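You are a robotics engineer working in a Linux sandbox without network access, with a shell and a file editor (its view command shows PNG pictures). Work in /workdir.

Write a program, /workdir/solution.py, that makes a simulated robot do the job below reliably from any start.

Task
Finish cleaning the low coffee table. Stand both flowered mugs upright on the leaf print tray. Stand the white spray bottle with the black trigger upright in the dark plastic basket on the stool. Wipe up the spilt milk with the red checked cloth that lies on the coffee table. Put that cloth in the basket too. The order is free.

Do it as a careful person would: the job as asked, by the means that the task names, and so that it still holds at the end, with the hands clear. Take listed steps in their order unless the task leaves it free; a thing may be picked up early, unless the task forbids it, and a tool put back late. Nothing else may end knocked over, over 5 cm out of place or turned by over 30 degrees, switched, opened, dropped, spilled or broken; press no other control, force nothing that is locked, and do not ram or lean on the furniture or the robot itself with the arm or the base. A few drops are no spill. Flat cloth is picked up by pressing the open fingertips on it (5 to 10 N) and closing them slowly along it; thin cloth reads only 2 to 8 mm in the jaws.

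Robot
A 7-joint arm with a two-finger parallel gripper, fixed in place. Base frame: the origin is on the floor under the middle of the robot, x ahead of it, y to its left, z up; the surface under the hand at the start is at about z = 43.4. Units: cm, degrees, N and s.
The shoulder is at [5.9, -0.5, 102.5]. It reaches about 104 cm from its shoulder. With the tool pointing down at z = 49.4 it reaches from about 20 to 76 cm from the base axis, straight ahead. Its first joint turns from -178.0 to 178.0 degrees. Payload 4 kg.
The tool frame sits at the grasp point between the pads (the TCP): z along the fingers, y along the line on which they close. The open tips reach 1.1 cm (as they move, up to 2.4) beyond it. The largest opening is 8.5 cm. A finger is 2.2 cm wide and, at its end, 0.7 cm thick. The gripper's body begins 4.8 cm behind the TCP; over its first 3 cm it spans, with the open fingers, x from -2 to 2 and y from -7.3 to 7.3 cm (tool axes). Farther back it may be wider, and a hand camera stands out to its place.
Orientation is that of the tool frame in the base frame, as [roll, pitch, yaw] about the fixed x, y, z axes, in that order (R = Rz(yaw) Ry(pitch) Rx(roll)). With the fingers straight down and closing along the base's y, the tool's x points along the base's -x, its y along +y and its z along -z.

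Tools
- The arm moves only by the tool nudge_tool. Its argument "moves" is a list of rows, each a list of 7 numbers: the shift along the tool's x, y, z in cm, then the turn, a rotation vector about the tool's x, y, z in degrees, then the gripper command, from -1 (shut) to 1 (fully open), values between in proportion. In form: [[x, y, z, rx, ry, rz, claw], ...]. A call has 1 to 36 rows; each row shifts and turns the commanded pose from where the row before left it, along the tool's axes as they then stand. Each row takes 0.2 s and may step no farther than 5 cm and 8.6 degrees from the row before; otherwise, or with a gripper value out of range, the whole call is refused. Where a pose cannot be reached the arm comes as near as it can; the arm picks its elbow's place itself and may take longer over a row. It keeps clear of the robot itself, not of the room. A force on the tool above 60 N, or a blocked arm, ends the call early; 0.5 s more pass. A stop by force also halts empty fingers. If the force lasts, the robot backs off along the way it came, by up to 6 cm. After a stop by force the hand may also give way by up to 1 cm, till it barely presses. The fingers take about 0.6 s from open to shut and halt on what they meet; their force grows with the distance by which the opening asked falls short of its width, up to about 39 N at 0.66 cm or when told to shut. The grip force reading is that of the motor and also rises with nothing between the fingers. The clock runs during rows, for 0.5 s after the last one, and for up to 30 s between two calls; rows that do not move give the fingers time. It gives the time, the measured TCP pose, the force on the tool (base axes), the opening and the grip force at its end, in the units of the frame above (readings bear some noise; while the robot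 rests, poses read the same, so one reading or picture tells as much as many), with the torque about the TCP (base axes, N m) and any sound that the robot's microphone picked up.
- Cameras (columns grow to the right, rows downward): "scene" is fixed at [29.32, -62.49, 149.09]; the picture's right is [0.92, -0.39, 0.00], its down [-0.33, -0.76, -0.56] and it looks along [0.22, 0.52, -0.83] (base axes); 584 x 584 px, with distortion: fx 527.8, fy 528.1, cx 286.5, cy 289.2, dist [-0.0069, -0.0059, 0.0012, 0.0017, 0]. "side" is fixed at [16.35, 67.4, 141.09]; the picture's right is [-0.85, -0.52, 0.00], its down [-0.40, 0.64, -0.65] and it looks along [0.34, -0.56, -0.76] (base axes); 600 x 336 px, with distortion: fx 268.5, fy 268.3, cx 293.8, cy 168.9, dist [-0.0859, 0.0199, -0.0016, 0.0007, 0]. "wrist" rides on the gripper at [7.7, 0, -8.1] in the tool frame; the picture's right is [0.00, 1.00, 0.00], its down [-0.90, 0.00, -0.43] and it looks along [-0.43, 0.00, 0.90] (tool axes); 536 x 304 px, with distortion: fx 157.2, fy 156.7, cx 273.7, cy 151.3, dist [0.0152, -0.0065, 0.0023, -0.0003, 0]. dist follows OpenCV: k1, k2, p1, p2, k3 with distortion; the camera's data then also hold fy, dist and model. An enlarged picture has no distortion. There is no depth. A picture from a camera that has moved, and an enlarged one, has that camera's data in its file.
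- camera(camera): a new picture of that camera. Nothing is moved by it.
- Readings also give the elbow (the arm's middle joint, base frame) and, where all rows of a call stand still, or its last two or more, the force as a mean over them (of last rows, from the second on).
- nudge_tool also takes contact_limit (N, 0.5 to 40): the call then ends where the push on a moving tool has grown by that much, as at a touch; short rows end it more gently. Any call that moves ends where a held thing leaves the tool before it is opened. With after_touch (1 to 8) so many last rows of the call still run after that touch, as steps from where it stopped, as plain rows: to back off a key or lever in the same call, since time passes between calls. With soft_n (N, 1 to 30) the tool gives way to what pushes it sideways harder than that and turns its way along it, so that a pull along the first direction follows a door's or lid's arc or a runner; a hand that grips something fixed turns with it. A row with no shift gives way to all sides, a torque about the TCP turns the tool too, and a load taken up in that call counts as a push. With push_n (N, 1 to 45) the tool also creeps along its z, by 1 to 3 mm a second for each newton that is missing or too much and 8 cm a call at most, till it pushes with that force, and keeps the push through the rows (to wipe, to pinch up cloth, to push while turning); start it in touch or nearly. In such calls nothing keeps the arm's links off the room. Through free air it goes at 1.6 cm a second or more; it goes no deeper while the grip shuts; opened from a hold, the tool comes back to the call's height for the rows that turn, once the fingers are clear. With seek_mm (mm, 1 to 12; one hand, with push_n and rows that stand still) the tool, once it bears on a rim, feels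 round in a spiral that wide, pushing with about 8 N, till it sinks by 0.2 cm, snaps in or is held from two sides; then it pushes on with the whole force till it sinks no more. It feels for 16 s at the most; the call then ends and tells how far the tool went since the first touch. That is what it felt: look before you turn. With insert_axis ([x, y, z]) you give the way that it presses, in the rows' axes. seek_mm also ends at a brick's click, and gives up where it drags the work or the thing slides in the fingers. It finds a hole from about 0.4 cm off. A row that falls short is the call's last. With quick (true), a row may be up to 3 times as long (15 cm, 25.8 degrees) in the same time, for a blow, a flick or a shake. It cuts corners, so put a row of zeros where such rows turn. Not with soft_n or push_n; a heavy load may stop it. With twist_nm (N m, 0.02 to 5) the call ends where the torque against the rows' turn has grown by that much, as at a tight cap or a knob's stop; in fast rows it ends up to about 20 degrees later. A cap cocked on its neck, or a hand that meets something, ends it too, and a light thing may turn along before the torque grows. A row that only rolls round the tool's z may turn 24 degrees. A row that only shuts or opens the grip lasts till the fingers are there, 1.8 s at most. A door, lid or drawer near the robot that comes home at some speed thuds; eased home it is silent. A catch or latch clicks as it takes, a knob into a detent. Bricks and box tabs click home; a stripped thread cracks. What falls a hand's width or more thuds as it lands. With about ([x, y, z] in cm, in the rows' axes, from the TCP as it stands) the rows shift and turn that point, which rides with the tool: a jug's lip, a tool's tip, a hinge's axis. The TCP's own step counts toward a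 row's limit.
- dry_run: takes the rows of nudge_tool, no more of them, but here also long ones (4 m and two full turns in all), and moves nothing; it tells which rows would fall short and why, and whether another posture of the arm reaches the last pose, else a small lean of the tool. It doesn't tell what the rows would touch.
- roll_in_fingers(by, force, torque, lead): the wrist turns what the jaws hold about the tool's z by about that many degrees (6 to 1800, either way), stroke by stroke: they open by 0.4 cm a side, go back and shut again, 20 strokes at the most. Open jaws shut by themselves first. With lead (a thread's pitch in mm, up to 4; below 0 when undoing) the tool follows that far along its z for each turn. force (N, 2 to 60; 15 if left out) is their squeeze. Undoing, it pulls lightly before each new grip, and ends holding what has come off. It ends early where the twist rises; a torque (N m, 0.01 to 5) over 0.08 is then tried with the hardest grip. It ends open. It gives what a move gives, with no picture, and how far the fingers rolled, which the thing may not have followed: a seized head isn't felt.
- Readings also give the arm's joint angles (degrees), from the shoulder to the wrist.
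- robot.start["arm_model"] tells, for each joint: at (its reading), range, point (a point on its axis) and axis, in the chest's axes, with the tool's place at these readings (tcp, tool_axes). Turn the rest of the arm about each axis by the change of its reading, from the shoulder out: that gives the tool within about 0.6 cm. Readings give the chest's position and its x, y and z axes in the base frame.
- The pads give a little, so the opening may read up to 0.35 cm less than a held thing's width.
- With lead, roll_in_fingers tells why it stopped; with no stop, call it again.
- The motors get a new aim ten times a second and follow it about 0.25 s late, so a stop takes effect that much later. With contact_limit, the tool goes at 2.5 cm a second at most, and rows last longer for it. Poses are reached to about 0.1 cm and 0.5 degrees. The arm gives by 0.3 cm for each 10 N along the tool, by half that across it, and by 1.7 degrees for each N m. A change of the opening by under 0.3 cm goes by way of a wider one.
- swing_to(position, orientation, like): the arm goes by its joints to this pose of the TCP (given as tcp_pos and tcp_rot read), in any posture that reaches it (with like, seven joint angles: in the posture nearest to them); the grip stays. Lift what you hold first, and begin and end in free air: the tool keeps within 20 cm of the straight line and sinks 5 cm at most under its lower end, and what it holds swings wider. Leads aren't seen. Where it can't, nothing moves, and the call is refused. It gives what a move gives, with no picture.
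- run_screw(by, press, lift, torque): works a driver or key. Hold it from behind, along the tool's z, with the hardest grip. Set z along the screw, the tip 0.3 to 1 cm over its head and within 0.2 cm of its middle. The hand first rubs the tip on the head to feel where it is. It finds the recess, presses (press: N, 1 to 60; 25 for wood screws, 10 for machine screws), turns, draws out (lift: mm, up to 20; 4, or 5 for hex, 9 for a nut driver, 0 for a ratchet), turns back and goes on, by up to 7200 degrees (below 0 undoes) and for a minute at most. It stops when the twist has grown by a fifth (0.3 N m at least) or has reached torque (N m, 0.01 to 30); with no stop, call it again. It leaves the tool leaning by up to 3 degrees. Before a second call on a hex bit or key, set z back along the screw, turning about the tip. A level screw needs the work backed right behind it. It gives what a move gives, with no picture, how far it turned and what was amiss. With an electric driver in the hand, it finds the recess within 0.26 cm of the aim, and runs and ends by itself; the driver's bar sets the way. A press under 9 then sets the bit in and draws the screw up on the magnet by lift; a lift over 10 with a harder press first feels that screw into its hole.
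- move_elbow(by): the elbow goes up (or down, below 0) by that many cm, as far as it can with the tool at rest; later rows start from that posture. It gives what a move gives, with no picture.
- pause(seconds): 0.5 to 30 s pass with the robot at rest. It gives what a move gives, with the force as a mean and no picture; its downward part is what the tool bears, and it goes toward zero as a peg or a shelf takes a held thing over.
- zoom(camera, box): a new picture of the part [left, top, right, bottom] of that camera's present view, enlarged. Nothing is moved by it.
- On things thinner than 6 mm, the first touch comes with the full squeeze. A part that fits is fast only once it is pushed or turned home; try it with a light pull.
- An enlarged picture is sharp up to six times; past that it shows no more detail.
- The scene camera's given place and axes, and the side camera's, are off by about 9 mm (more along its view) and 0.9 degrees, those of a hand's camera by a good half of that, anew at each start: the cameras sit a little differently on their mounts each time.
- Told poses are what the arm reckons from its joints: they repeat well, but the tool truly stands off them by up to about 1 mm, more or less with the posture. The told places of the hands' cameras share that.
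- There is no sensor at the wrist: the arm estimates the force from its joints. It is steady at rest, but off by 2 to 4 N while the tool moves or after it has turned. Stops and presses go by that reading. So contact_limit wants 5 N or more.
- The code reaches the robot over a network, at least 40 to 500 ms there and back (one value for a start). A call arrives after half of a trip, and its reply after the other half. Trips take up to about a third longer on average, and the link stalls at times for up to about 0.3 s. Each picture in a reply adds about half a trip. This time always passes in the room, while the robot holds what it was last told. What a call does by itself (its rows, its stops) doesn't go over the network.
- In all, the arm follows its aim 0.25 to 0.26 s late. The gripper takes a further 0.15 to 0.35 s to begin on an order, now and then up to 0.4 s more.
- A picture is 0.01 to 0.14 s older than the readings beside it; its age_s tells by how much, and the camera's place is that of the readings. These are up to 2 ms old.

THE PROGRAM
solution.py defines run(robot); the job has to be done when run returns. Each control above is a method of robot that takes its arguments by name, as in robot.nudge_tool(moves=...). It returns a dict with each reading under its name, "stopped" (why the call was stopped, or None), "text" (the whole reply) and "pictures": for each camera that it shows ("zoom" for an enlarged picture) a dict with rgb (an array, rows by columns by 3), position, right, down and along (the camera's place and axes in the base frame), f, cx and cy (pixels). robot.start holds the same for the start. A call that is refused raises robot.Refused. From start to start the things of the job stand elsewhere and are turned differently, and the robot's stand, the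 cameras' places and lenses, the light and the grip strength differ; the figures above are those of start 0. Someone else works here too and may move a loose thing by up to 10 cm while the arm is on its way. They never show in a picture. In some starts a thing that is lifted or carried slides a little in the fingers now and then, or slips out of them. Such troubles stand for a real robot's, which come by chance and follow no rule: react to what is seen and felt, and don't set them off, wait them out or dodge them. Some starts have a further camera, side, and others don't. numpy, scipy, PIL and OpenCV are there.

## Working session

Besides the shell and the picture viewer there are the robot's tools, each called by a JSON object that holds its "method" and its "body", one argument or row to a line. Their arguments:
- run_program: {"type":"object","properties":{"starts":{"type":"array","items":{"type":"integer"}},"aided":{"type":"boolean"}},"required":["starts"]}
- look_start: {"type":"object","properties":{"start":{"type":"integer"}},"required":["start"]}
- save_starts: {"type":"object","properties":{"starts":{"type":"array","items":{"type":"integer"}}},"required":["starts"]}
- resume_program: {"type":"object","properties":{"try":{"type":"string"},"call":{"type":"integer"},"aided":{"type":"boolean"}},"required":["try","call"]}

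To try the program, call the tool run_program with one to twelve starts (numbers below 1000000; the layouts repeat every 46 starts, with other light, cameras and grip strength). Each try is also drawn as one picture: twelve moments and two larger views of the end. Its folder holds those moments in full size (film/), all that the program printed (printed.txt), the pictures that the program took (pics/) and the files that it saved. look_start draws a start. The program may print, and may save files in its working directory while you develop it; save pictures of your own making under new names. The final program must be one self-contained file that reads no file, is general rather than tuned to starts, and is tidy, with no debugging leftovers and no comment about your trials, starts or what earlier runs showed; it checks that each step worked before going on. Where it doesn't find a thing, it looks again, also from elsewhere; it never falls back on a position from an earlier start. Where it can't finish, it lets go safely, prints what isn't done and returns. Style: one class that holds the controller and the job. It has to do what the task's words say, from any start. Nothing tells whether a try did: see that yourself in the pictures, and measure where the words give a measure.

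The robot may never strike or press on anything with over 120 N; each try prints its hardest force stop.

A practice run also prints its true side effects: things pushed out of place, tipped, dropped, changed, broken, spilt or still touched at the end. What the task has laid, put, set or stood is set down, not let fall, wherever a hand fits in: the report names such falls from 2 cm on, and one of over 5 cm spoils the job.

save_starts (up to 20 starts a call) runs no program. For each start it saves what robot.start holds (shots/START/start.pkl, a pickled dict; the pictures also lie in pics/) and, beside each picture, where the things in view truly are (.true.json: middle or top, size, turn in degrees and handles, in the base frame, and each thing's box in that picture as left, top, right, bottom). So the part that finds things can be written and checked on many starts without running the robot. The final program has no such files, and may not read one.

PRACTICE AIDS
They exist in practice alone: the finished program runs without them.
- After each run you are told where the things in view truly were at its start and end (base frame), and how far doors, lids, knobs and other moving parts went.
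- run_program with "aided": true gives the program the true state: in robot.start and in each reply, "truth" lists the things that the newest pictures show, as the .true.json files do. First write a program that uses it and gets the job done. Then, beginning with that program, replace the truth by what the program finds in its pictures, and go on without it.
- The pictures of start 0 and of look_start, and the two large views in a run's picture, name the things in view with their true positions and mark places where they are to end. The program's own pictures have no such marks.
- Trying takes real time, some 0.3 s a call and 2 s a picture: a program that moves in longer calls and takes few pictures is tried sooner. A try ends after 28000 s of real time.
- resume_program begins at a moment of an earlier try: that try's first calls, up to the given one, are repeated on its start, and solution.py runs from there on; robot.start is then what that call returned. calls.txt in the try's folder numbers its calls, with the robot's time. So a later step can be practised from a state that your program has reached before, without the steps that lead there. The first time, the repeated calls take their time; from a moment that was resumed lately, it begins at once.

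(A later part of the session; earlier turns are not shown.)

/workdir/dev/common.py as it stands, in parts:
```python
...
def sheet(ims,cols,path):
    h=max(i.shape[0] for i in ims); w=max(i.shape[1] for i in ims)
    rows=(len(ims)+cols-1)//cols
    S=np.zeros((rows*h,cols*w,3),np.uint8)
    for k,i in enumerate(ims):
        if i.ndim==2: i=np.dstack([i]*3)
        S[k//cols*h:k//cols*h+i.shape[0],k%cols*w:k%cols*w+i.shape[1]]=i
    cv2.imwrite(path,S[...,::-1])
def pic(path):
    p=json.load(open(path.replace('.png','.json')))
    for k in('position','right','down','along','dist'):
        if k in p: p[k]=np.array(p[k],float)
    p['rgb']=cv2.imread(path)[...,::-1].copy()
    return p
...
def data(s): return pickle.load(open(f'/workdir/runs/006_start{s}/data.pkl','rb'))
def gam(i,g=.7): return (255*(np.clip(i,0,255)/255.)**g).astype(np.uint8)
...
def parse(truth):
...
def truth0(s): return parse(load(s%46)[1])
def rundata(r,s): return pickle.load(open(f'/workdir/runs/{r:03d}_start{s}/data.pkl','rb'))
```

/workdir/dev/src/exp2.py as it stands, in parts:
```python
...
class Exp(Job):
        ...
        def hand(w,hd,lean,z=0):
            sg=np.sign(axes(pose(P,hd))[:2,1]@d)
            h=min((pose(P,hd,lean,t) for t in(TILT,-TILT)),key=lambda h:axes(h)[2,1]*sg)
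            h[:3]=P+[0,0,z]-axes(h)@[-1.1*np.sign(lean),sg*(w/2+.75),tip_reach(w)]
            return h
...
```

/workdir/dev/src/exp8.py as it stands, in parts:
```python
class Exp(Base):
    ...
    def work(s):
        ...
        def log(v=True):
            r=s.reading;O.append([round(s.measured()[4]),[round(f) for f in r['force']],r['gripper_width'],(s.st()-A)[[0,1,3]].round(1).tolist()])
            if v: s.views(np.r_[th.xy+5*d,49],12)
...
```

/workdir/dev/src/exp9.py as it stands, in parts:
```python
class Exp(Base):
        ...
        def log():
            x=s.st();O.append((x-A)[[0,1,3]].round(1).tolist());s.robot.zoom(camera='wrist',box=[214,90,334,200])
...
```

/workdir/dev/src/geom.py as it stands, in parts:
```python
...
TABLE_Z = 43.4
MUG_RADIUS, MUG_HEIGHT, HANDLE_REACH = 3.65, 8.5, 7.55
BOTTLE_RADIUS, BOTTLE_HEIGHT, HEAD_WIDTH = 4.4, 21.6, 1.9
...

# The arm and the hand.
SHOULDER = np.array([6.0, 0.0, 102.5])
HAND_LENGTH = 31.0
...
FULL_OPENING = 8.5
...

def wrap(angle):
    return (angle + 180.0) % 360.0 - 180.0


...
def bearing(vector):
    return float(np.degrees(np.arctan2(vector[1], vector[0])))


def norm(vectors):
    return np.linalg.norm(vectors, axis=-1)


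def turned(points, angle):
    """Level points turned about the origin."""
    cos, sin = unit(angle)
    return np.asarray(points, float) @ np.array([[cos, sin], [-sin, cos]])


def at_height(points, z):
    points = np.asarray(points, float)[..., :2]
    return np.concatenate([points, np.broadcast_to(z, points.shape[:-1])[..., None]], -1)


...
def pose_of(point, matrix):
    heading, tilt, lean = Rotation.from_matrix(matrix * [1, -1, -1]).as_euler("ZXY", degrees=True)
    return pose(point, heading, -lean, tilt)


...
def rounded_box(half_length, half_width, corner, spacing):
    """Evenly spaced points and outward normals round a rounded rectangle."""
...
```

View /workdir/dev/a.png

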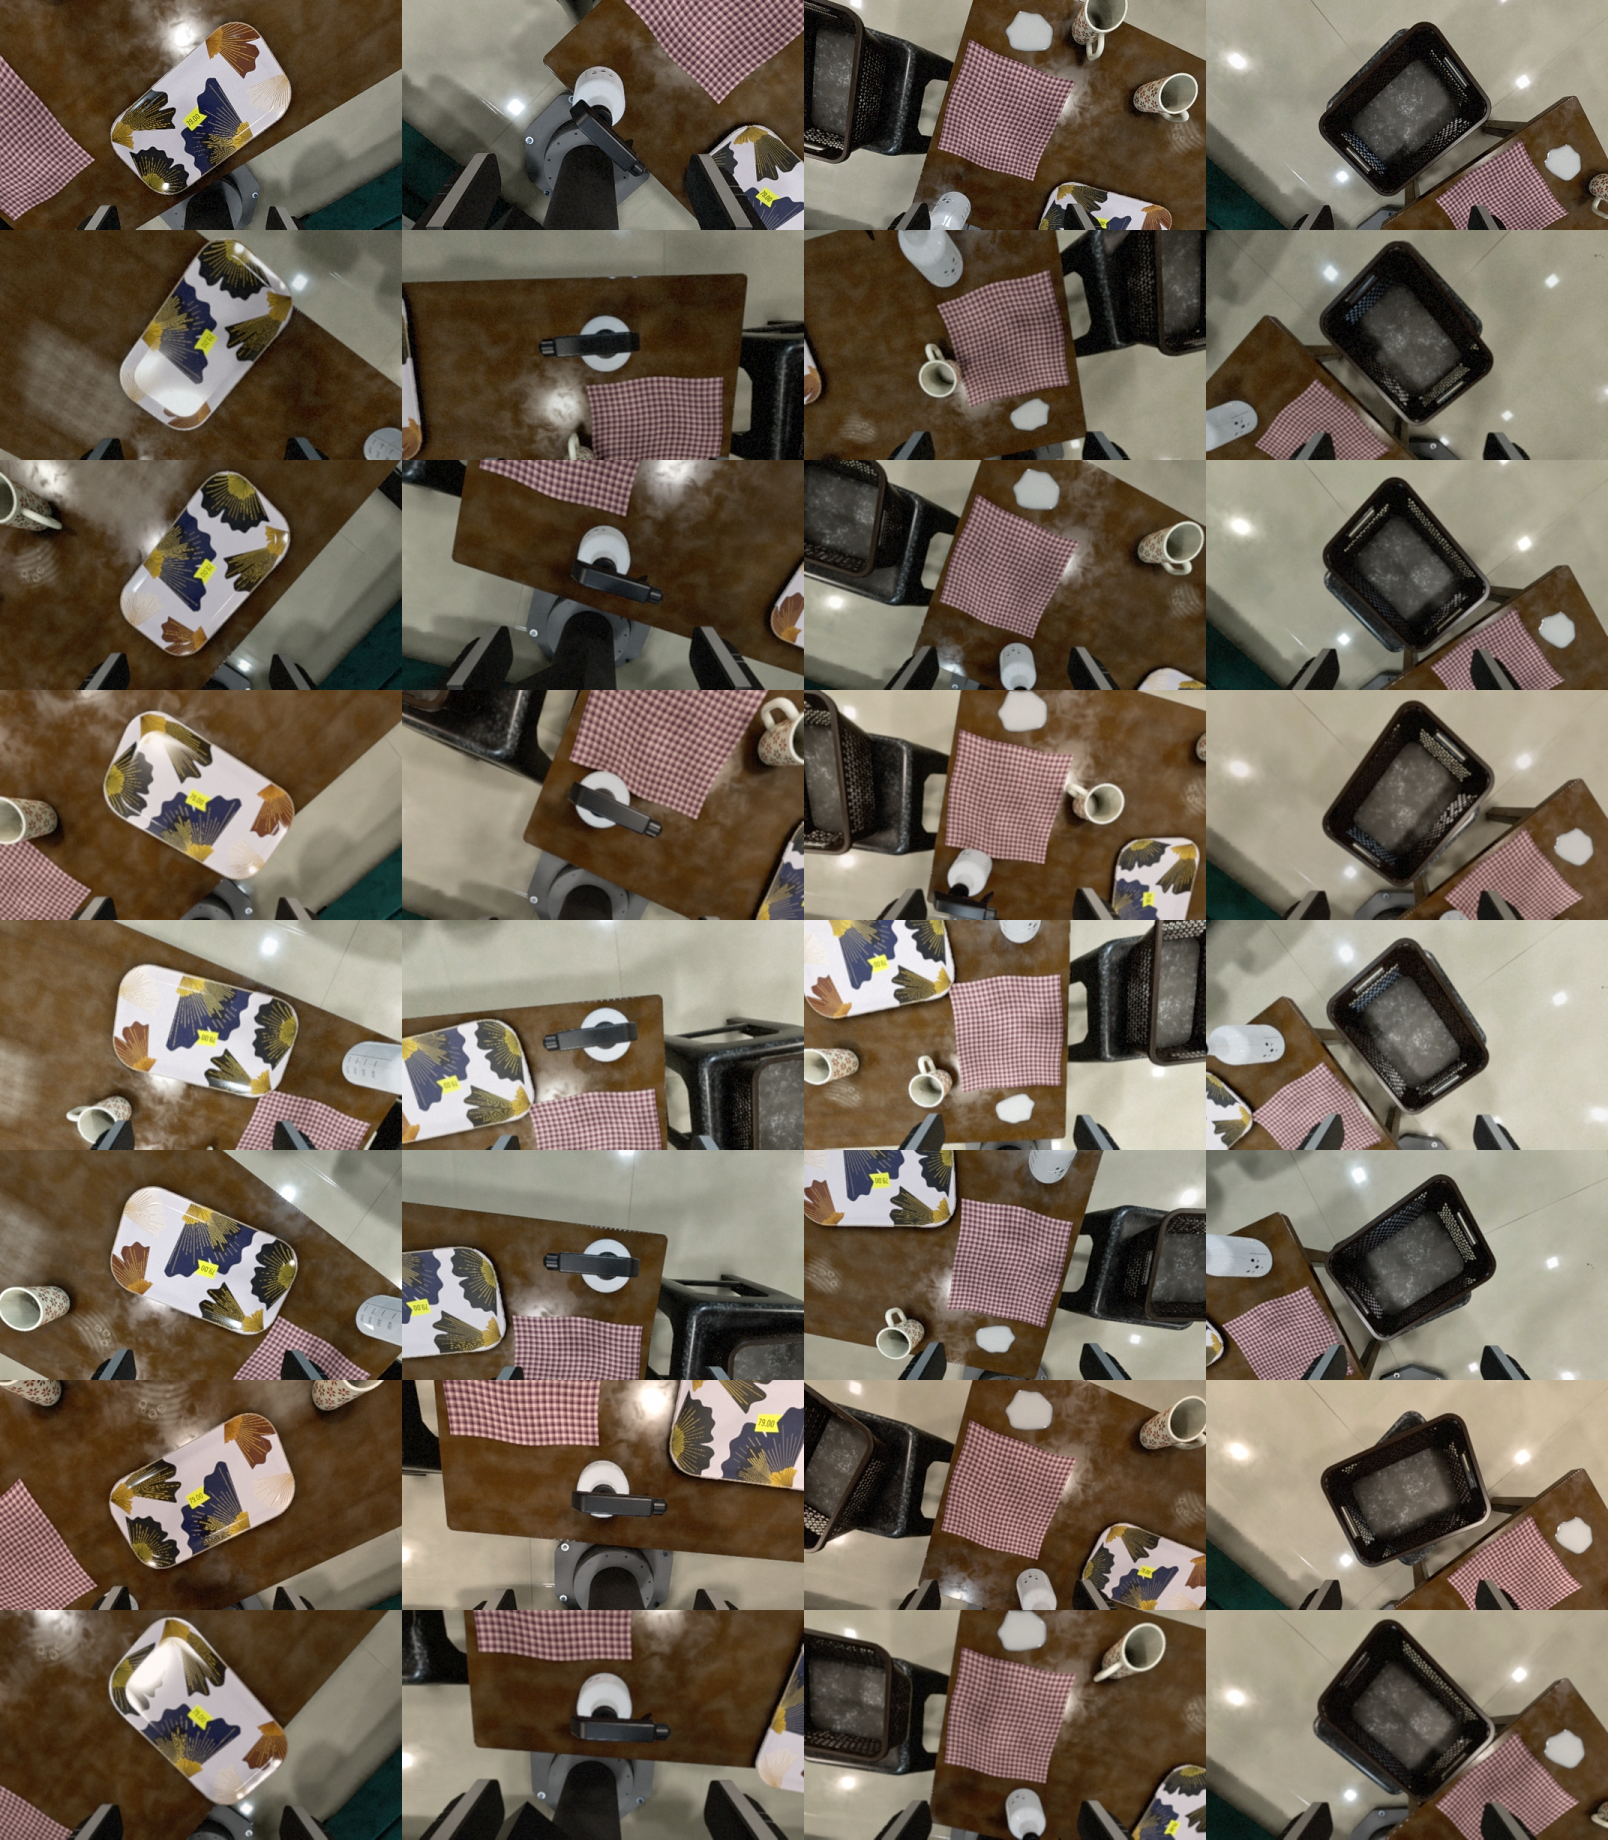

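```bash
cd /workdir/dev; cat > src/vision.py <<'E'


# ---------------------------------------------------------------- pictures

def view_of(picture, hand, opening):
    """A picture of the hand's camera, with the part that the hand hides marked."""
    view = SimpleNamespace(
        eye=np.array(picture["position"], float),
        axes=np.stack([picture[name] for name in ("right", "down", "along")], 1),
        focal=np.array([picture["f"], picture.get("fy", picture["f"])]),
        middle=np.array([picture["cx"], picture["cy"]]),
        lens=picture.get("dist", np.zeros(5)),
        colours=cv2.GaussianBlur(np.float32(picture["rgb"]), (0, 0), 0.7),
        free=np.ones(picture["rgb"].shape[:2], np.float32))
    half, tip = opening / 2, 2.6 - 1.3 * (opening / FULL_OPENING) ** 2
    pad = [(1.3, half - 0.2, tip), (1.3, half + 1.0, tip), (1.3, half - 0.2, tip - 5), (1.3, half + 1.8, tip - 4)]
    link = [(2.1, half, tip - 4.0), (2.1, half + 3.2, tip - 5.0), (2.1, 0.3, -8.0), (2.1, 7.0, -8.0)]
    palm = [(2.6, 0.0, -6.6), (2.6, 3.0, -6.6), (3.9, 0.0, -8.0), (3.9, 4.0, -8.0)]
    for part in (pad, link, palm):
        for side in (1, -1):
            corners = np.array([(front * x, side * y, z) for x, y, z in part for front in (1, -1)])
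            hide(view, hand[:3] + corners @ axes(hand).T)
    return view


def remounted(view, error):
    """The view with a shift and a turn of the camera, both in its own axes."""
    turn = Rotation.from_rotvec(error[3:], degrees=True).as_matrix()
    return changed(view, eye=view.eye + view.axes @ error[:3], axes=view.axes @ turn)


def project(view, points):
    local = (np.asarray(points) - view.eye) @ view.axes
    x, y = (local[..., k] / np.maximum(local[..., 2], 0.05 * norm(local)) for k in (0, 1))
    k1, k2, p1, p2, k3 = view.lens
    square = np.minimum(x * x + y * y, 4.0)
    scale = 1 + square * (k1 + square * (k2 + square * k3)) + 2 * (p1 * y + p2 * x)
    return np.stack([x * scale + p2 * square, y * scale + p1 * square], -1) * view.focal + view.middle


def hide(view, corners):
    """Mark what lies behind a convex body as unseen."""
    cv2.fillConvexPoly(view.free, cv2.convexHull(np.int32(project(view, corners).round())), 0.0)


def sample(view, points):
    """Colours at a two-dimensional array of points, and which of these are seen."""
    pixels = np.float32(project(view, points))
    colours = cv2.remap(view.colours, pixels, None, cv2.INTER_LINEAR, borderMode=cv2.BORDER_REPLICATE)
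    return colours, cv2.remap(view.free, pixels, None, cv2.INTER_LINEAR) > 0.99


def cells_round(centre, reach, step):
    ticks = step * np.arange(-int(reach / step), int(reach / step) + 1)
    return np.stack(np.meshgrid(centre[0] + ticks, centre[1] + ticks, indexing="ij"), -1)


def paleness(colours):
    """Brightness in blue, in which the wood is darkest."""
    return np.log(colours[..., 2] + 12.0)


def warmth(colours):
    return np.log((colours[..., 0] + 6.0) / (colours[..., 2] + 6.0))


# ---------------------------------------------------------------- outlines

def outline(thing, eye=None):
    """Points and outward normals of the edge that a thing shows to an eye above it."""
    shape = SHAPES[thing.kind]
    points, normals = rounded_box(*shape.box, 0.2 + shape.box[0] / 40)
    points, normals = at_height(thing.xy + turned(points, thing.yaw), thing.z + shape.rise), turned(normals, thing.yaw)
    if thing.kind == "bottle" and eye is not None:
        foot = at_height(thing.xy + BOTTLE_RADIUS * normals, thing.z + 1.0)
        upper, lower = (((p - eye)[:, :2] * normals).sum(1) / (eye[2] - p[:, 2]) for p in (points, foot))
        points = np.where((lower > upper)[:, None], foot, points)
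    return points, normals


def edge_field(views, cells, z):
    """Directions in which the views get paler, at cells of a level plane."""
    total, weights = 0.0, 0.02
    for view in views:
        points = at_height(cells, z)
        colours, seen = sample(view, points)
        slope = np.stack(np.gradient(cv2.GaussianBlur(paleness(colours), (0, 0), 1.0)), -1)
        weight = cv2.erode(np.uint8(seen), np.ones((5, 5))) * ((view.eye[2] - z) / norm(points - view.eye)) ** 4
        total = total + slope * (weight / (norm(slope) + 0.08))[..., None]
        weights = weights + weight
    return np.float32(total / weights[..., None])


def outline_scores(views, kind, z, centre, reach, step):
    """Cells round a centre, how well the outline of a thing fits at each, and at which turn."""
    shape = SHAPES[kind]
    cells = cells_round(centre, reach + shape.box[0], step)
    field = edge_field(views, cells, z + shape.rise)
    points, normals = rounded_box(*shape.box, step / 2)
    half = int(norm(points).max() / step) + 1
    yaws = np.zeros(1) if shape.box[0] == shape.box[2] else np.arange(0.0, 180.0, 110.0 / half)
    scores = []
    for yaw in yaws:
        kernel = np.zeros((2 * half + 1, 2 * half + 1, 2), np.float32)
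        rows, columns = np.int32((turned(points, yaw) / step).round() + half).T
        np.add.at(kernel, (rows, columns), -shape.contrast * turned(normals, yaw) / len(points))
        scores.append(sum(cv2.filter2D(field[..., k], -1, kernel[..., k], borderType=cv2.BORDER_CONSTANT)
                          for k in (0, 1)))
    return cells, np.max(scores, 0) * (norm(cells - centre) <= reach), yaws[np.argmax(scores, 0)]


def edges_near(view, thing, reach):
    """The outline in a view: points, normals, how far out the edge shows, and where it is clear."""
    points, normals = outline(thing, view.eye)
    offsets = np.linspace(-reach, reach, 61)
    colours, seen = sample(view, points[:, None] + offsets[:, None] * at_height(normals, 0.0)[:, None])
    fall = -SHAPES[thing.kind].contrast * ndimage.gaussian_filter1d(np.sqrt(colours[..., 2]), 3.0, order=1)
    best = (fall * (1 - 0.5 * (offsets / reach) ** 2)).argmax(1)
    seen = seen.all(1)
    return points[seen], normals[seen], offsets[best][seen], fall.max(1)[seen] > 0.04


def fitted(thing, views, reaches=(1.2, 0.7, 0.5)):
    """The thing, shifted and turned onto the edges, with the share of its outline that they bear out."""
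    thing = changed(thing, support=0.0)
    for reach in reaches:
        points, normals, offsets, clear = map(np.concatenate, zip(*(edges_near(v, thing, reach) for v in views)))
        if clear.sum() < 12:
            return changed(thing, support=0.0)
        lever = (turned(points[:, :2] - thing.xy, 90) * normals).sum(1)
        slopes, shift = np.c_[normals, np.radians(lever)], np.zeros(3)
        for tolerance in reach * np.array([1.0, 0.5, 0.3, 0.2, 0.2]):
            weighted = slopes.T * clear / (1 + ((offsets - slopes @ shift) / tolerance) ** 2) ** 2
            shift = np.linalg.solve(weighted @ slopes + 0.01 * np.eye(3), weighted @ offsets)
        borne_out = clear & (abs(offsets - slopes @ shift) < 0.35 * reach)
        thing = changed(thing, xy=thing.xy + shift[:2], yaw=thing.yaw + shift[2], support=borne_out.mean())
    return thing
E
python3 - <<'E'
import re
p='/workdir/dev/src/geom.py';s=open(p).read()
s=s.replace('''
# The arm and the hand.''','''
# Outlines from above: half length, half width and corner radius; height over the thing's
# foot; and whether it is paler (1) or darker (-1) than what is around it.
SHAPES = {
    "table": SimpleNamespace(box=(60.0, 30.0, 1.0), rise=0.0, contrast=-1),
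    "tray": SimpleNamespace(box=(17.5, 10.0, 5.5), rise=1.6, contrast=1),
    "basket": SimpleNamespace(box=(13.2, 9.8, 2.5), rise=11.2, contrast=-1),
    "mug": SimpleNamespace(box=(MUG_RADIUS,) * 3, rise=MUG_HEIGHT, contrast=1),
    "bottle": SimpleNamespace(box=(3.9,) * 3, rise=10.0, contrast=1),
}

# The arm and the hand.''')
s=s.replace('''def wrap(angle):''','''def changed(record, **fields):
    return SimpleNamespace(**{**vars(record), **fields})


def wrap(angle):''')
open(p,'w').write(s)
E
cat > lib.py <<'E'
from common import *
exec(open('/workdir/dev/src/geom.py').read()+open('/workdir/dev/src/vision.py').read())
np.set_printoptions(linewidth=200,precision=2,suppress=True)
def V(d):
    if 'R' in d: return view_of(d['pic'],pose_of(d['p'],d['R']),d['w'])
    r=d['reading'];return view_of(d['pic'],pose_of(r['tcp_pos'],Rotation.from_euler('xyz',r['tcp_rot'],degrees=True).as_matrix()),r['gripper_width'])
def draw(v,things=(),scale=1,mask=True):
    im=gam(v.colours).copy()
    if mask: im[v.free<.5]=im[v.free<.5]*.75+np.array([0,0,60])
    if scale!=1: im=cv2.resize(im,None,fx=scale,fy=scale,interpolation=cv2.INTER_AREA if scale<1 else cv2.INTER_CUBIC)
    for t in things:
        P=outline(t,v.eye)[0] if hasattr(t,'kind') else t
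        for q in (project(v,P)+.5)*scale-.5:
            if abs(q).max()<3000: cv2.circle(im,(int(round(q[0])),int(round(q[1]))),0 if scale<=1 else 1,(0,255,0),-1)
    return im
def table_truth(T):
    c=T['cloth'];return NS(kind='table',xy=c.xy-1.5*c.u-45.5*c.v,yaw=bearing(c.v),z=43.4)
E
cat > v3.py <<'E'
from lib import *
D=[d for d in rundata(7,1) if d['cam']=='wrist']
print([(i,d['n'],d['tag'],d['reading']['gripper_width'],round(d['reading']['tcp_pos'][2])) for i,d in enumerate(D)])
ims=[]
for i in (2,3,4,6,7,8,10,11,12,13,15,16,17,19,25,26,28,31,32,33,34,35,36,37):
    d=D[i];T=parse(d['truth']);th=T['mug']+[T[k] for k in('bottle','tray','basket') if k in T]
    for t in th:
        if t.kind=='basket': t.z=45.3
    im=draw(V(d),th,.75);cv2.putText(im,str(i),(3,14),0,.5,(255,255,0),1);ims.append(im)
sheet(ims,4,'a.png')
E
python3 v3.py
```

```text
[(0, 0, 'start_wrist', 8.51, 82), (1, 2, 'work/truth', 8.51, 92), (2, 4, 'work/move/truth', 8.51, 80), (3, 6, 'work/move/truth', 8.51, 72), (4, 9, 'work/move/truth', 8.51, 64), (5, 12, 'work/move/truth', 2.09, 64), (6, 15, 'work/move/truth', 2.09, 79), (7, 17, 'work/move/truth', 2.09, 79), (8, 19, 'work/move/truth', 2.09, 69), (9, 21, 'work/move/truth', 2.09, 66), (10, 25, 'work/move/truth', 8.51, 80), (11, 27, 'work/move/truth', 8.51, 71), (12, 29, 'work/move/truth', 8.51, 57), (13, 32, 'work/move/truth', 8.51, 49), (14, 35, 'work/move/truth', 7.37, 49), (15, 37, 'work/move/truth', 7.37, 60), (16, 39, 'work/move/truth', 7.3, 60), (17, 41, 'work/move/truth', 7.3, 52), (18, 43, 'work/move/truth', 7.3, 49), (19, 47, 'work/move/truth', 8.51, 76), (20, 49, 'work/move/truth', 8.51, 72), (21, 51, 'work/move/truth', 8.51, 57), (22, 53, 'work/move/truth', 8.51, 57), (23, 56, 'work/move/truth', 8.51, 49), (24, 59, 'work/move/truth',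 7.41, 49), (25, 62, 'work/move/lost/truth', 0.0, 60), (26, 67, 'work/move/truth', 8.51, 71), (27, 69, 'work/move/truth', 8.51, 57), (28, 72, 'work/move/truth', 8.51, 49), (29, 75, 'work/move/truth', 7.3, 49), (30, 77, 'work/move/truth', 7.3, 60), (31, 79, 'work/move/truth', 7.3, 60), (32, 81, 'work/move/truth', 7.3, 52), (33, 83, 'work/move/truth', 7.3, 49), (34, 87, 'work/move/truth', 8.51, 76), (35, 89, 'work/truth', 8.51, 69), (36, 90, 'work', 8.51, 69), (37, 92, 'work/truth', 8.51, 76), (38, 94, 'work/truth', 8.51, 56), (39, 99, 'work/truth', 0.19, 65), (40, 106, 'work/truth', 0.19, 77), (41, 109, 'work/truth', 0.19, 78), (42, 113, 'work/truth', 0.19, 53), (43, 118, 'work/truth', 8.51, 80), (44, 119, 'work', 8.51, 80), (45, 121, 'work/truth', 8.51, 92), (46, 123, 'work/truth', 8.51, 92), (47, 125, 'work/truth', 8.51, 92), (48, 127, 'work/truth', 8.51, 92), (49, 129, 'work/truth', 8.51, 92)]
```

View /workdir/dev/a.png

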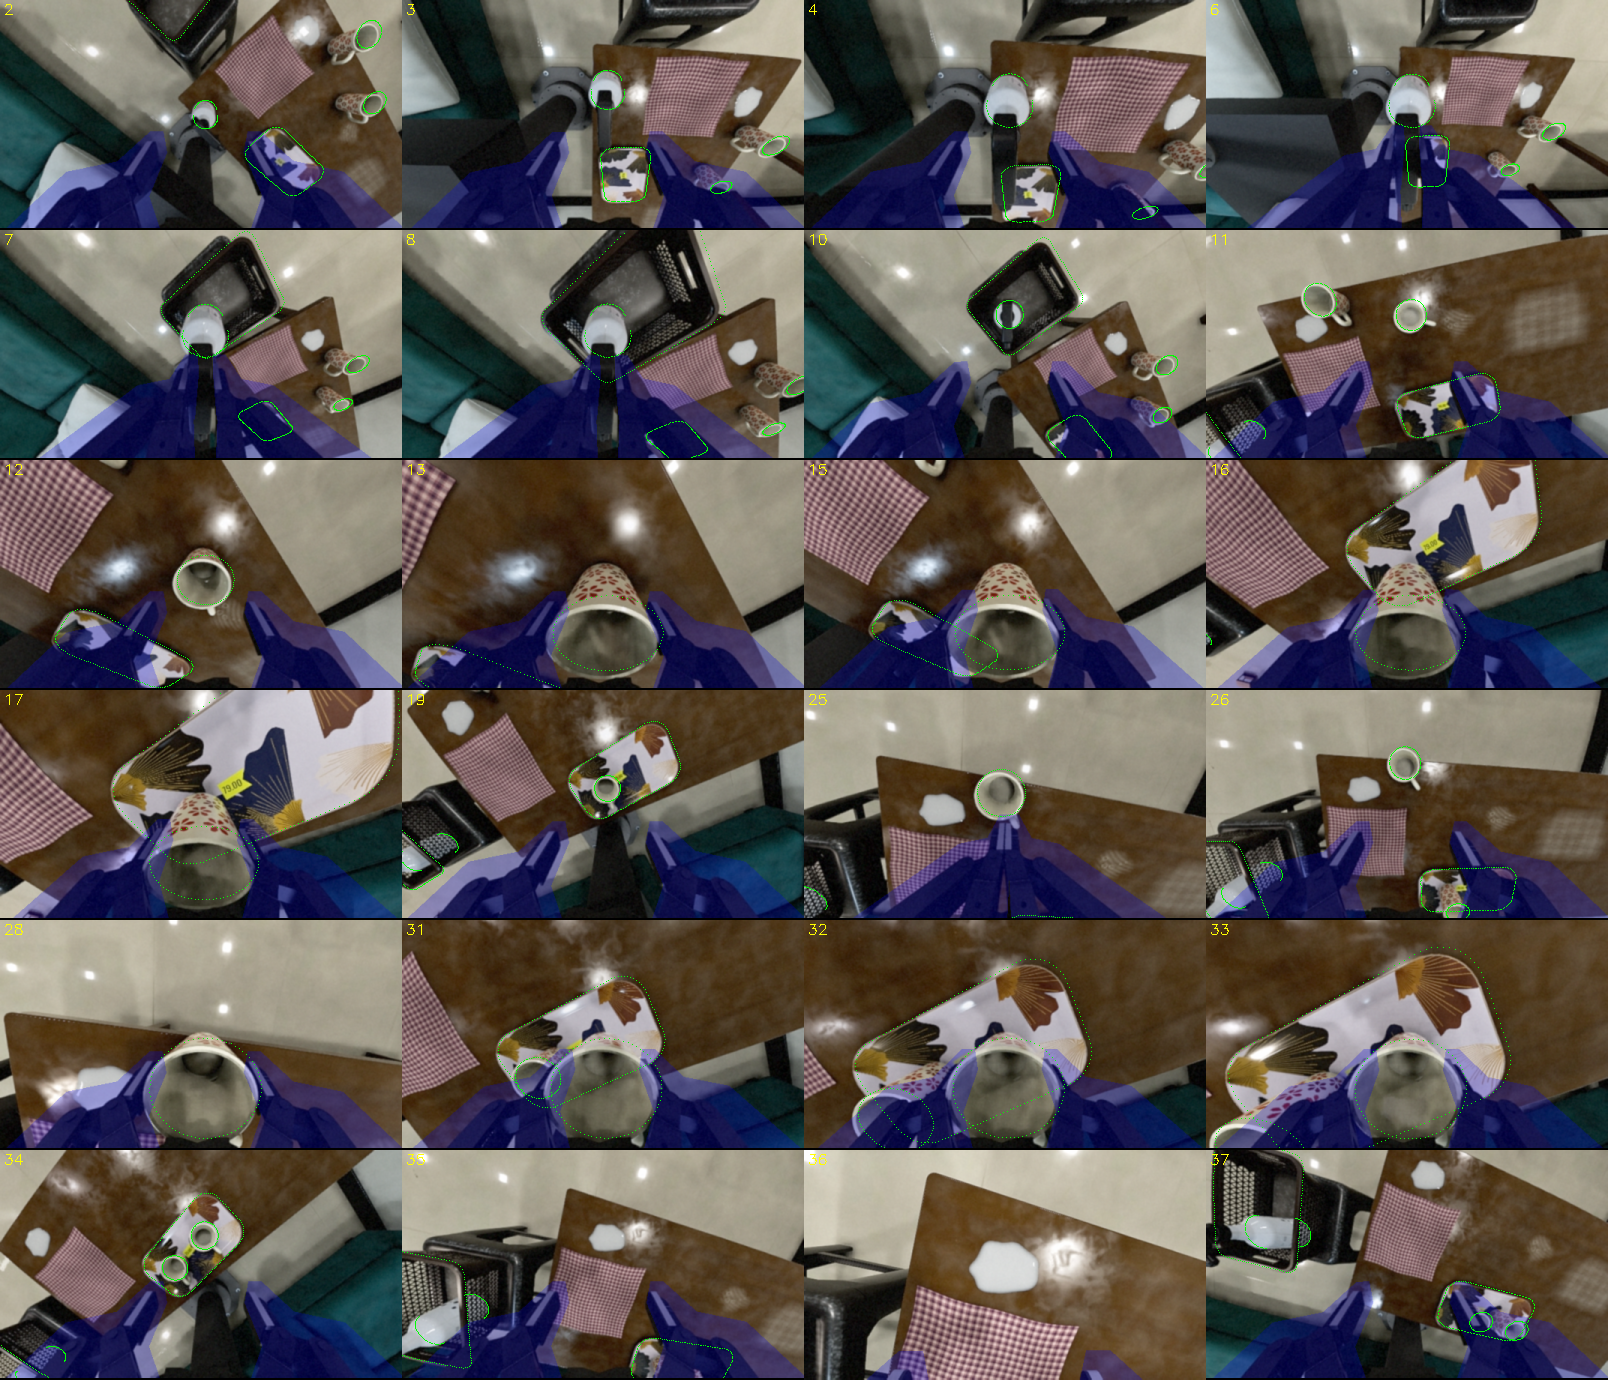

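```bash
cd /workdir/dev; cat >> src/vision.py <<'E'


def peaks(cells, scores, count, apart):
    """Indices of the best cells, no two of them close together."""
    scores, found = scores.copy(), []
    for _ in range(count):
        found.append(np.unravel_index(scores.argmax(), scores.shape))
        scores[norm(cells - cells[found[-1]]) < apart] = -np.inf
    return found


def candidates(views, kind, z, centre, reach, step, count=1):
    """The places at which the outline of a thing fits best."""
    cells, scores, yaws = outline_scores(views, kind, z, centre, reach, step)
    return [SimpleNamespace(kind=kind, xy=cells[at], yaw=yaws[at], z=z, score=scores[at])
            for at in peaks(cells, scores, count, 0.8 * SHAPES[kind].box[1])]


def mounting_error(views, table):
    """Shift and turn of the hand's camera that make all views agree on the table's edges."""
    error = np.zeros(6)
    for reach in (2.5, 1.2):
        corrected = [remounted(view, error) for view in views]
        table = fitted(table, corrected, (reach, reach))
        sightings = []
        for view, better in zip(views, corrected):
            points, normals, offsets, clear = edges_near(better, table, reach)
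            rays = points + offsets[:, None] * at_height(normals, 0.0) - better.eye
            keep = clear & ((rays[:, :2] * normals).sum(1) > 0) & (norm(rays[:, :2]) < -1.4 * rays[:, 2])
            sightings.append((view, rays[keep] @ better.axes, points[keep, :2], normals[keep]))

        def misses(guess):
            parts = [guess[:6] / 0.4, guess[9:] / 1.0]
            for view, rays, points, normals in sightings:
                view = remounted(view, guess[:6])
                rays = rays @ view.axes.T
                hits = view.eye[:2] + rays[:, :2] * (table.z - view.eye[2]) / rays[:, 2:]
                edge = table.xy + guess[6:8] + turned(points - table.xy, guess[8])
                growth = abs(turned(normals, -table.yaw)) @ guess[9:]
                parts.append((((hits - edge) * normals).sum(1) - growth) / (0.1 * reach))
            return np.concatenate(parts)

        result = least_squares(misses, np.r_[error, np.zeros(5)], loss="cauchy")
        error = result.x[:6]
    return error, result
E
cat > v4.py <<'E'
from lib import *
import time
ERR={}
for s in STARTS:
    D=data(s);T=truth0(s);vs=[V(d) for d in D if d['tag'] in('survey','start_wrist')]
    t0=time.time();tb=candidates(vs,'table',43.4,np.array([50.,0]),55,1.5)[0];tt=table_truth(T);t1=time.time()
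    e,r=mounting_error(vs,tb);ERR[s]=e
    tb2=fitted(tb,[remounted(v,e) for v in vs],(2.5,1.2))
    print(s,'score %.2f'%tb.score,'sup %.2f'%tb2.support,turned(tb2.xy-tt.xy,-tt.yaw),'%.1f'%(wrap(2*(tb2.yaw-tt.yaw))/2),'err',e,'grow',r.x[9:],'n',len(r.fun),'med %.2f'%(np.median(abs(r.fun))*.12),'t %.1f %.1f'%(t1-t0,time.time()-t1))
    for E in(np.zeros(6),e):
        o=[]
        for d in D:
            if d['tag'] in('cal','mug'):
                v=remounted(V(d),E);m=min(parse(d['truth'])['mug'] or T['mug'],key=lambda m:norm(m.xy-v.eye[:2]))
                f=fitted(candidates([v],'mug',43.4,v.eye[:2],10,.2)[0],[v]);o+=list((f.xy-m.xy)@d['R'][:2,:2])
        print('     ',np.array(o))
pickle.dump(ERR,open('err.pkl','wb'))
E
python3 v4.py
```

```text
1 score 0.57 sup 0.68 [0.16 0.26] -0.9 err [ 0.5  -0.4  -0.2  -0.11  0.47 -0.34] grow [ 0.54 -0.16] n 540 med 0.07 t 0.4 0.2
      [-0.39 -0.37 -0.58 -0.51 -0.47 -0.72 -0.43 -0.59]
      [-0.05  0.34 -0.24  0.19 -0.12 -0.03 -0.03  0.13]
3 score 0.56 sup 0.59 [0.31 0.17] 0.0 err [-0.61 -0.55  0.28 -0.25 -0.11 -0.41] grow [-0.48 -0.03] n 416 med 0.09 t 0.4 0.3
      [ 0.35 -0.16  0.34  0.47  0.04 -0.16 -3.   -4.92]
      [ 0.17 -0.56  0.65 -0.31  0.33 -0.44  0.41 -0.52]
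4 score 0.55 sup 0.45 [-0.13  0.68] -0.9 err [ 0.24  0.72 -0.52 -0.09 -0.23 -0.32] grow [ 0.5  -0.31] n 572 med 0.06 t 0.4 0.2
      [ 0.32  0.07  0.31 -0.07  0.44 -0.13  0.19 -0.03]
      [-0.36  0.22 -0.35 -0.08 -0.1  -0.14 -0.54  0.03]
5 score 0.58 sup 0.54 [-0.84  1.55] -2.0 err [ 0.25  0.28  1.3  -0.22 -0.06 -0.12] grow [ 0.17 -0.46] n 443 med 0.06 t 0.4 0.2
      [ 4.32 -4.05  0.56 -0.07  0.28  0.1  -6.21  6.1 ]
      [-0.26 -0.09 -0.27 -0.03 -0.42 -0.05 -0.43 -0.05]
9 score 0.51 sup 0.45 [1.89 1.1 ] -1.9 err [ 2.    0.54  0.26 -0.02 -1.    1.63] grow [-0.18 -0.62] n 405 med 0.06 t 0.4 0.2
      [-0.34  0.25  0.09  0.28  0.04  0.43 -0.01  0.36]
      [-0.92  1.93 -0.52  1.95 -0.53  2.11 -0.58  2.05]
12 score 0.41 sup 0.58 [1.07 0.38] -1.4 err [ 0.06  0.44 -0.14  0.44 -0.15 -0.03] grow [ 0.61 -0.27] n 311 med 0.05 t 0.4 0.2
      [ 0.28  0.44  0.09  0.64 -0.17  0.58  0.17  0.59]
      [ 0.15  0.47 -0.08  0.67 -0.36  0.53  0.03  0.61]
15 score 0.40 sup 0.34 [35.    0.08] -0.8 err [-0.14 -0.12 -0.2   0.13  0.46 -0.18] grow [ 0.1  -0.28] n 374 med 0.08 t 0.3 0.2
      [-0.26 -0.03 -0.28 -0.05 -0.29 -0.   -0.45 -0.21]
      [-0.04  0.05 -0.07 -0.01 -0.03  0.06 -0.24 -0.16]
17 score 0.55 sup 0.50 [-0.5   0.78] -1.0 err [ 0.21  0.67  1.07 -0.05 -0.1  -0.27] grow [ 0.43 -0.37] n 467 med 0.06 t 0.3 0.2
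      [ 0.47  0.36  3.6   5.36  0.95 -0.24  2.91 -2.39]
      [-0.36  0.38 -0.33 -0.06 -0.07  0.02 -0.28  0.32]
18 score 0.46 sup 0.74 [ 0.58 -0.43] -0.2 err [-0.13 -0.48  1.56 -0.04  0.26 -0.38] grow [-0.   -0.19] n 332 med 0.06 t 0.3 0.2
      [-5.7   0.79 -1.82 -5.62  4.67 -2.99 -1.01 -2.34]
      [-0.09 -0.3  -0.11 -0.34  0.   -0.17  0.03  0.02]
22 score 0.42 sup 0.28 [34.74 -1.61] -0.8 err [-0.19  0.59  0.23 -0.25  0.18 -0.38] grow [ 0.03 -0.42] n 293 med 0.08 t 0.3 0.2
      [ 0.16  0.08 -0.06  0.05 -0.03 -0.04 -0.08  0.04]
      [-0.59 -0.07 -0.8  -0.1  -0.78 -0.19 -0.82 -0.12]
23 score 0.43 sup 0.68 [ 1.2  -2.08] 1.8 err [ 0.37  0.41  0.02 -0.28  0.08  0.33] grow [ 0.   -0.28] n 365 med 0.05 t 0.3 0.2
      [ 0.5  -0.33  0.47 -0.17  0.26 -0.18  0.33  0.03]
      [ 0.01  0.1  -0.02  0.26 -0.26  0.32 -0.2   0.49]
34 score 0.56 sup 0.47 [-0.05  0.62] -0.7 err [-0.14  0.32 -0.4  -0.06  0.11 -0.56] grow [ 0.4  -0.31] n 605 med 0.06 t 0.3 0.2
      [-0.24  0.29 -0.24  0.03 -0.01  0.03 -0.19 -0.04]
      [-0.55  0.2  -0.56 -0.18 -0.24 -0.19 -0.45 -0.3 ]
```

```bash
cd /workdir/dev; python3 - <<'E'
p='src/vision.py';s=open(p).read()
s=s[:s.index('def mounting_error')]
s+='''def darkest(views, cells, z):
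    """The darkest colour that the views show at each cell, which leaves out glare, and how many see it."""
    points = at_height(cells, z)
    colours, seen = map(np.array, zip(*(sample(view, points) for view in views)))
    seen &= np.array([norm(cells - view.eye[:2]) < 1.6 * (view.eye[2] - z) for view in views])
    choice = np.where(seen, colours[..., 2], np.inf).argmin(0)
    return np.take_along_axis(colours, choice[None, ..., None], 0)[0], seen.sum(0)
'''
open(p,'w').write(s)
E
cat > v5.py <<'E'
from lib import *
ims=[]
for s in STARTS:
    D=data(s);T=truth0(s);vs=[V(d) for d in D if d['tag'] in('survey',)]
    cells=cells_round([45,0],100,.5)[40:-40]
    c,n=darkest(vs,cells,43.4);im=gam(c*(n>0)[...,None]);im[n==1]//=2
    ims.append(im[::-1,::-1])
sheet(ims,4,'a.png')
E
python3 v5.py
```

```text
(no output)
```

View /workdir/dev/a.png

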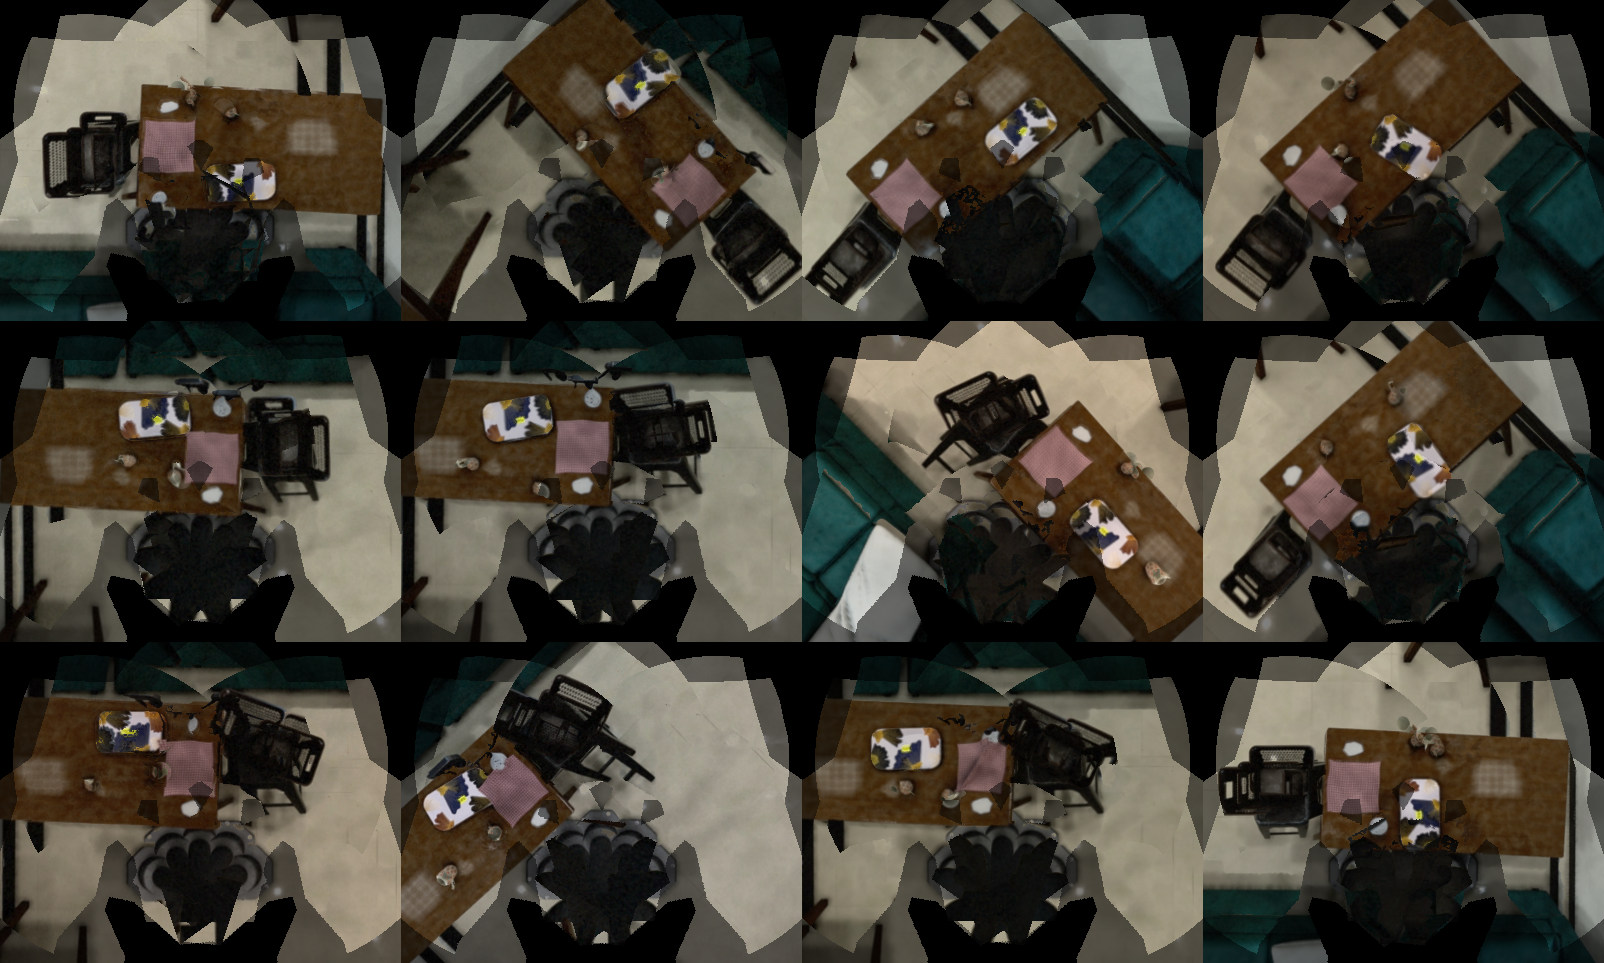

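```bash
cd /workdir/dev; cat >> src/vision.py <<'E'


def patches(mask):
    """The connected parts of a mask, the largest first."""
    labels, count = ndimage.label(mask)
    return sorted((labels == k + 1 for k in range(count)), key=np.sum, reverse=True)


def find_table(views):
    """The rectangle round the largest stretch of wood."""
    cells = cells_round((45.0, 0.0), 100.0, 0.5)
    votes = 0
    for view in views:
        colours, seen = sample(view, at_height(cells, TABLE_Z))
        colours = cv2.blur(colours, (3, 3))
        wood = (warmth(colours) > 0.55) & (colours[..., 0] > 22)
        votes = votes + seen * (wood - 0.4) / (1 + (norm(cells - view.eye[:2]) / 60) ** 4)
    parts = patches(ndimage.binary_opening(votes > 0, np.ones((4, 4))))
    if not parts or parts[0].sum() < 4000:
        return None
    centre, size, yaw = cv2.minAreaRect(np.float32(cells[parts[0]]))
    return SimpleNamespace(kind="table", xy=np.array(centre), yaw=yaw, half=np.array(size) / 2)


def inset(points, thing, half):
    """How far points lie inside a rectangle of these half sizes round a thing."""
    return (np.asarray(half[:2]) - abs(turned(np.asarray(points)[..., :2] - thing.xy, -thing.yaw))).min(-1)
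E
cat > v6.py <<'E'
from lib import *
import time
for s in STARTS:
    D=data(s);T=truth0(s);vs=[V(d) for d in D if d['tag'] in('survey',)]
    t0=time.time();tb=find_table(vs);c=T['cloth']
    cor=tb.xy+turned(np.array([(1,1),(1,-1),(-1,-1),(-1,1)])*tb.half,tb.yaw)-c.xy;cor=np.c_[cor@c.u,cor@c.v];cor=cor[np.argsort(cor@[1,10])]
    print(s,'table',cor.round(1).ravel(),'t %.1f'%(time.time()-t0))
    o=''
    for k,z,st in(('tray',43.4,.7),('basket',45.3,.7),('mug',43.4,.4),('bottle',43.4,.4)):
        t0=time.time();C=candidates(vs,k,z,np.array([30.,0]),90,st,12)
        if k!='basket': C=[x for x in C if inset(x.xy,tb,tb.half)>1]
        tr=T[k] if k=='mug' else [T[k]]
        for t in tr:
            m=min(C,key=lambda x:norm(x.xy-t.xy));o+=' %s %.2f(d%.1f)'%(k,m.score,norm(m.xy-t.xy))
        F=[x for x in C if min(norm(x.xy-t.xy) for t in tr)>(4 if k in('mug','bottle') else 12)][0]
        near=min([(norm(F.xy-t.xy),t.kind) for t in T['mug']+[T['bottle'],T['tray'],T['basket'],c]]+[(norm(F.xy-c.milk),'milk')])
        o+=' /%.2f %s%.0f t%.1f |'%(F.score,near[1],near[0],time.time()-t0)
    print('   ',o)
E
python3 v6.py
```

```text
1 table [ -31.5 -106.6   28.7 -106.5  -31.7   15.6   28.5   15.7] t 0.2
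     tray 0.65(d1.2) /0.45 cloth4 t0.8 | basket 0.51(d0.5) /0.42 mug15 t0.5 | mug 0.51(d0.6) mug 0.36(d12.8) /0.55 tray9 t0.3 | bottle 0.63(d1.1) /0.55 mug1 t0.3 |
3 table [ -34.7 -106.3   27.7 -108.3  -30.9   17.    31.5   15.1] t 0.1
     tray 0.45(d0.6) /0.45 cloth4 t0.7 | basket 0.59(d1.5) /0.38 milk2 t0.5 | mug 0.45(d0.4) mug 0.41(d0.3) /0.70 milk4 t0.3 | bottle 0.43(d1.4) /0.75 milk5 t0.3 |
4 table [ -32.7 -107.3   27.6 -108.   -31.1   15.    29.1   14.2] t 0.1
     tray 0.72(d0.9) /0.48 cloth6 t0.7 | basket 0.68(d1.3) /0.41 basket17 t0.5 | mug 0.38(d0.5) mug 0.38(d24.7) /0.63 bottle0 t0.3 | bottle 0.66(d0.7) /0.53 bottle6 t0.3 |
5 table [ -34.3 -107.4   26.6 -109.4  -30.1   16.1   30.8   14. ] t 0.1
     tray 0.62(d1.1) /0.43 mug29 t0.7 | basket 0.56(d0.9) /0.35 mug16 t0.5 | mug 0.37(d10.2) mug 0.46(d0.6) /0.58 bottle1 t0.2 | bottle 0.65(d0.2) /0.61 mug1 t0.2 |
9 table [ -32.6 -104.1   27.  -105.2  -30.4   16.4   29.2   15.3] t 0.1
     tray 0.53(d0.8) /0.44 cloth6 t0.7 | basket 0.51(d0.5) /0.40 mug11 t0.5 | mug 0.45(d0.2) mug 0.53(d0.8) /0.54 milk5 t0.2 | bottle 0.50(d1.4) /0.58 milk5 t0.3 |
12 table [-32.4 -90.2  27.8 -91.1 -31.   15.7  29.2  14.9] t 0.1
     tray 0.68(d1.3) /0.45 cloth6 t0.8 | basket 0.47(d1.5) /0.38 milk2 t0.6 | mug 0.58(d0.6) mug 0.66(d0.4) /0.59 milk4 t0.3 | bottle 0.53(d0.6) /0.73 mug1 t0.3 |
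15 table [ -33.3 -105.1   27.3 -105.7  -32.1   16.6   28.5   16. ] t 0.1
     tray 0.74(d0.9) /0.43 cloth5 t0.8 | basket 0.55(d0.5) /0.46 tray19 t0.5 | mug 0.56(d0.9) mug 0.38(d17.0) /0.56 bottle4 t0.3 | bottle 0.60(d0.6) /0.64 mug2 t0.2 |
17 table [ -35.8 -107.6   28.2 -108.5  -34.1   15.4   29.9   14.5] t 0.1
     tray 0.51(d1.2) /0.44 cloth7 t0.7 | basket 0.72(d0.8) /0.35 bottle21 t0.5 | mug 0.45(d1.0) mug 0.44(d19.1) /0.51 bottle1 t0.3 | bottle 0.65(d0.3) /0.49 mug1 t0.3 |
18 table [-33.5 -95.4  29.1 -96.  -32.4  15.   30.2  14.4] t 0.1
     tray 0.50(d1.1) /0.43 mug17 t0.8 | basket 0.41(d4.5) /0.40 milk3 t0.5 | mug 0.40(d1.0) mug 0.34(d9.0) /0.68 milk3 t0.3 | bottle 0.47(d1.6) /0.77 milk3 t0.2 |
22 table [-32.1 -73.   27.3 -74.3 -30.2  15.   29.2  13.7] t 0.1
     tray 0.59(d0.3) /0.33 tray15 t0.7 | basket 0.49(d1.4) /0.48 mug2 t0.6 | mug 0.65(d0.2) mug 0.56(d0.3) /0.71 milk3 t0.3 | bottle 0.56(d0.1) /0.66 mug1 t0.3 |
23 table [-28.  -91.2  33.  -89.2 -31.5  15.1  29.4  17.1] t 0.1
     tray 0.73(d0.9) /0.37 tray33 t0.8 | basket 0.45(d0.6) /0.37 milk1 t0.5 | mug 0.49(d0.6) mug 0.63(d0.8) /0.60 milk5 t0.3 | bottle 0.59(d0.8) /0.64 mug1 t0.3 |
34 table [ -33.4 -106.5   26.4 -107.8  -30.8   17.2   29.    16. ] t 0.1
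     tray 0.63(d0.5) /0.48 cloth6 t0.7 | basket 0.50(d0.2) /0.41 tray27 t0.6 | mug 0.55(d0.3) mug 0.55(d11.1) /0.58 bottle1 t0.3 | bottle 0.62(d0.3) /0.53 bottle5 t0.3 |
```

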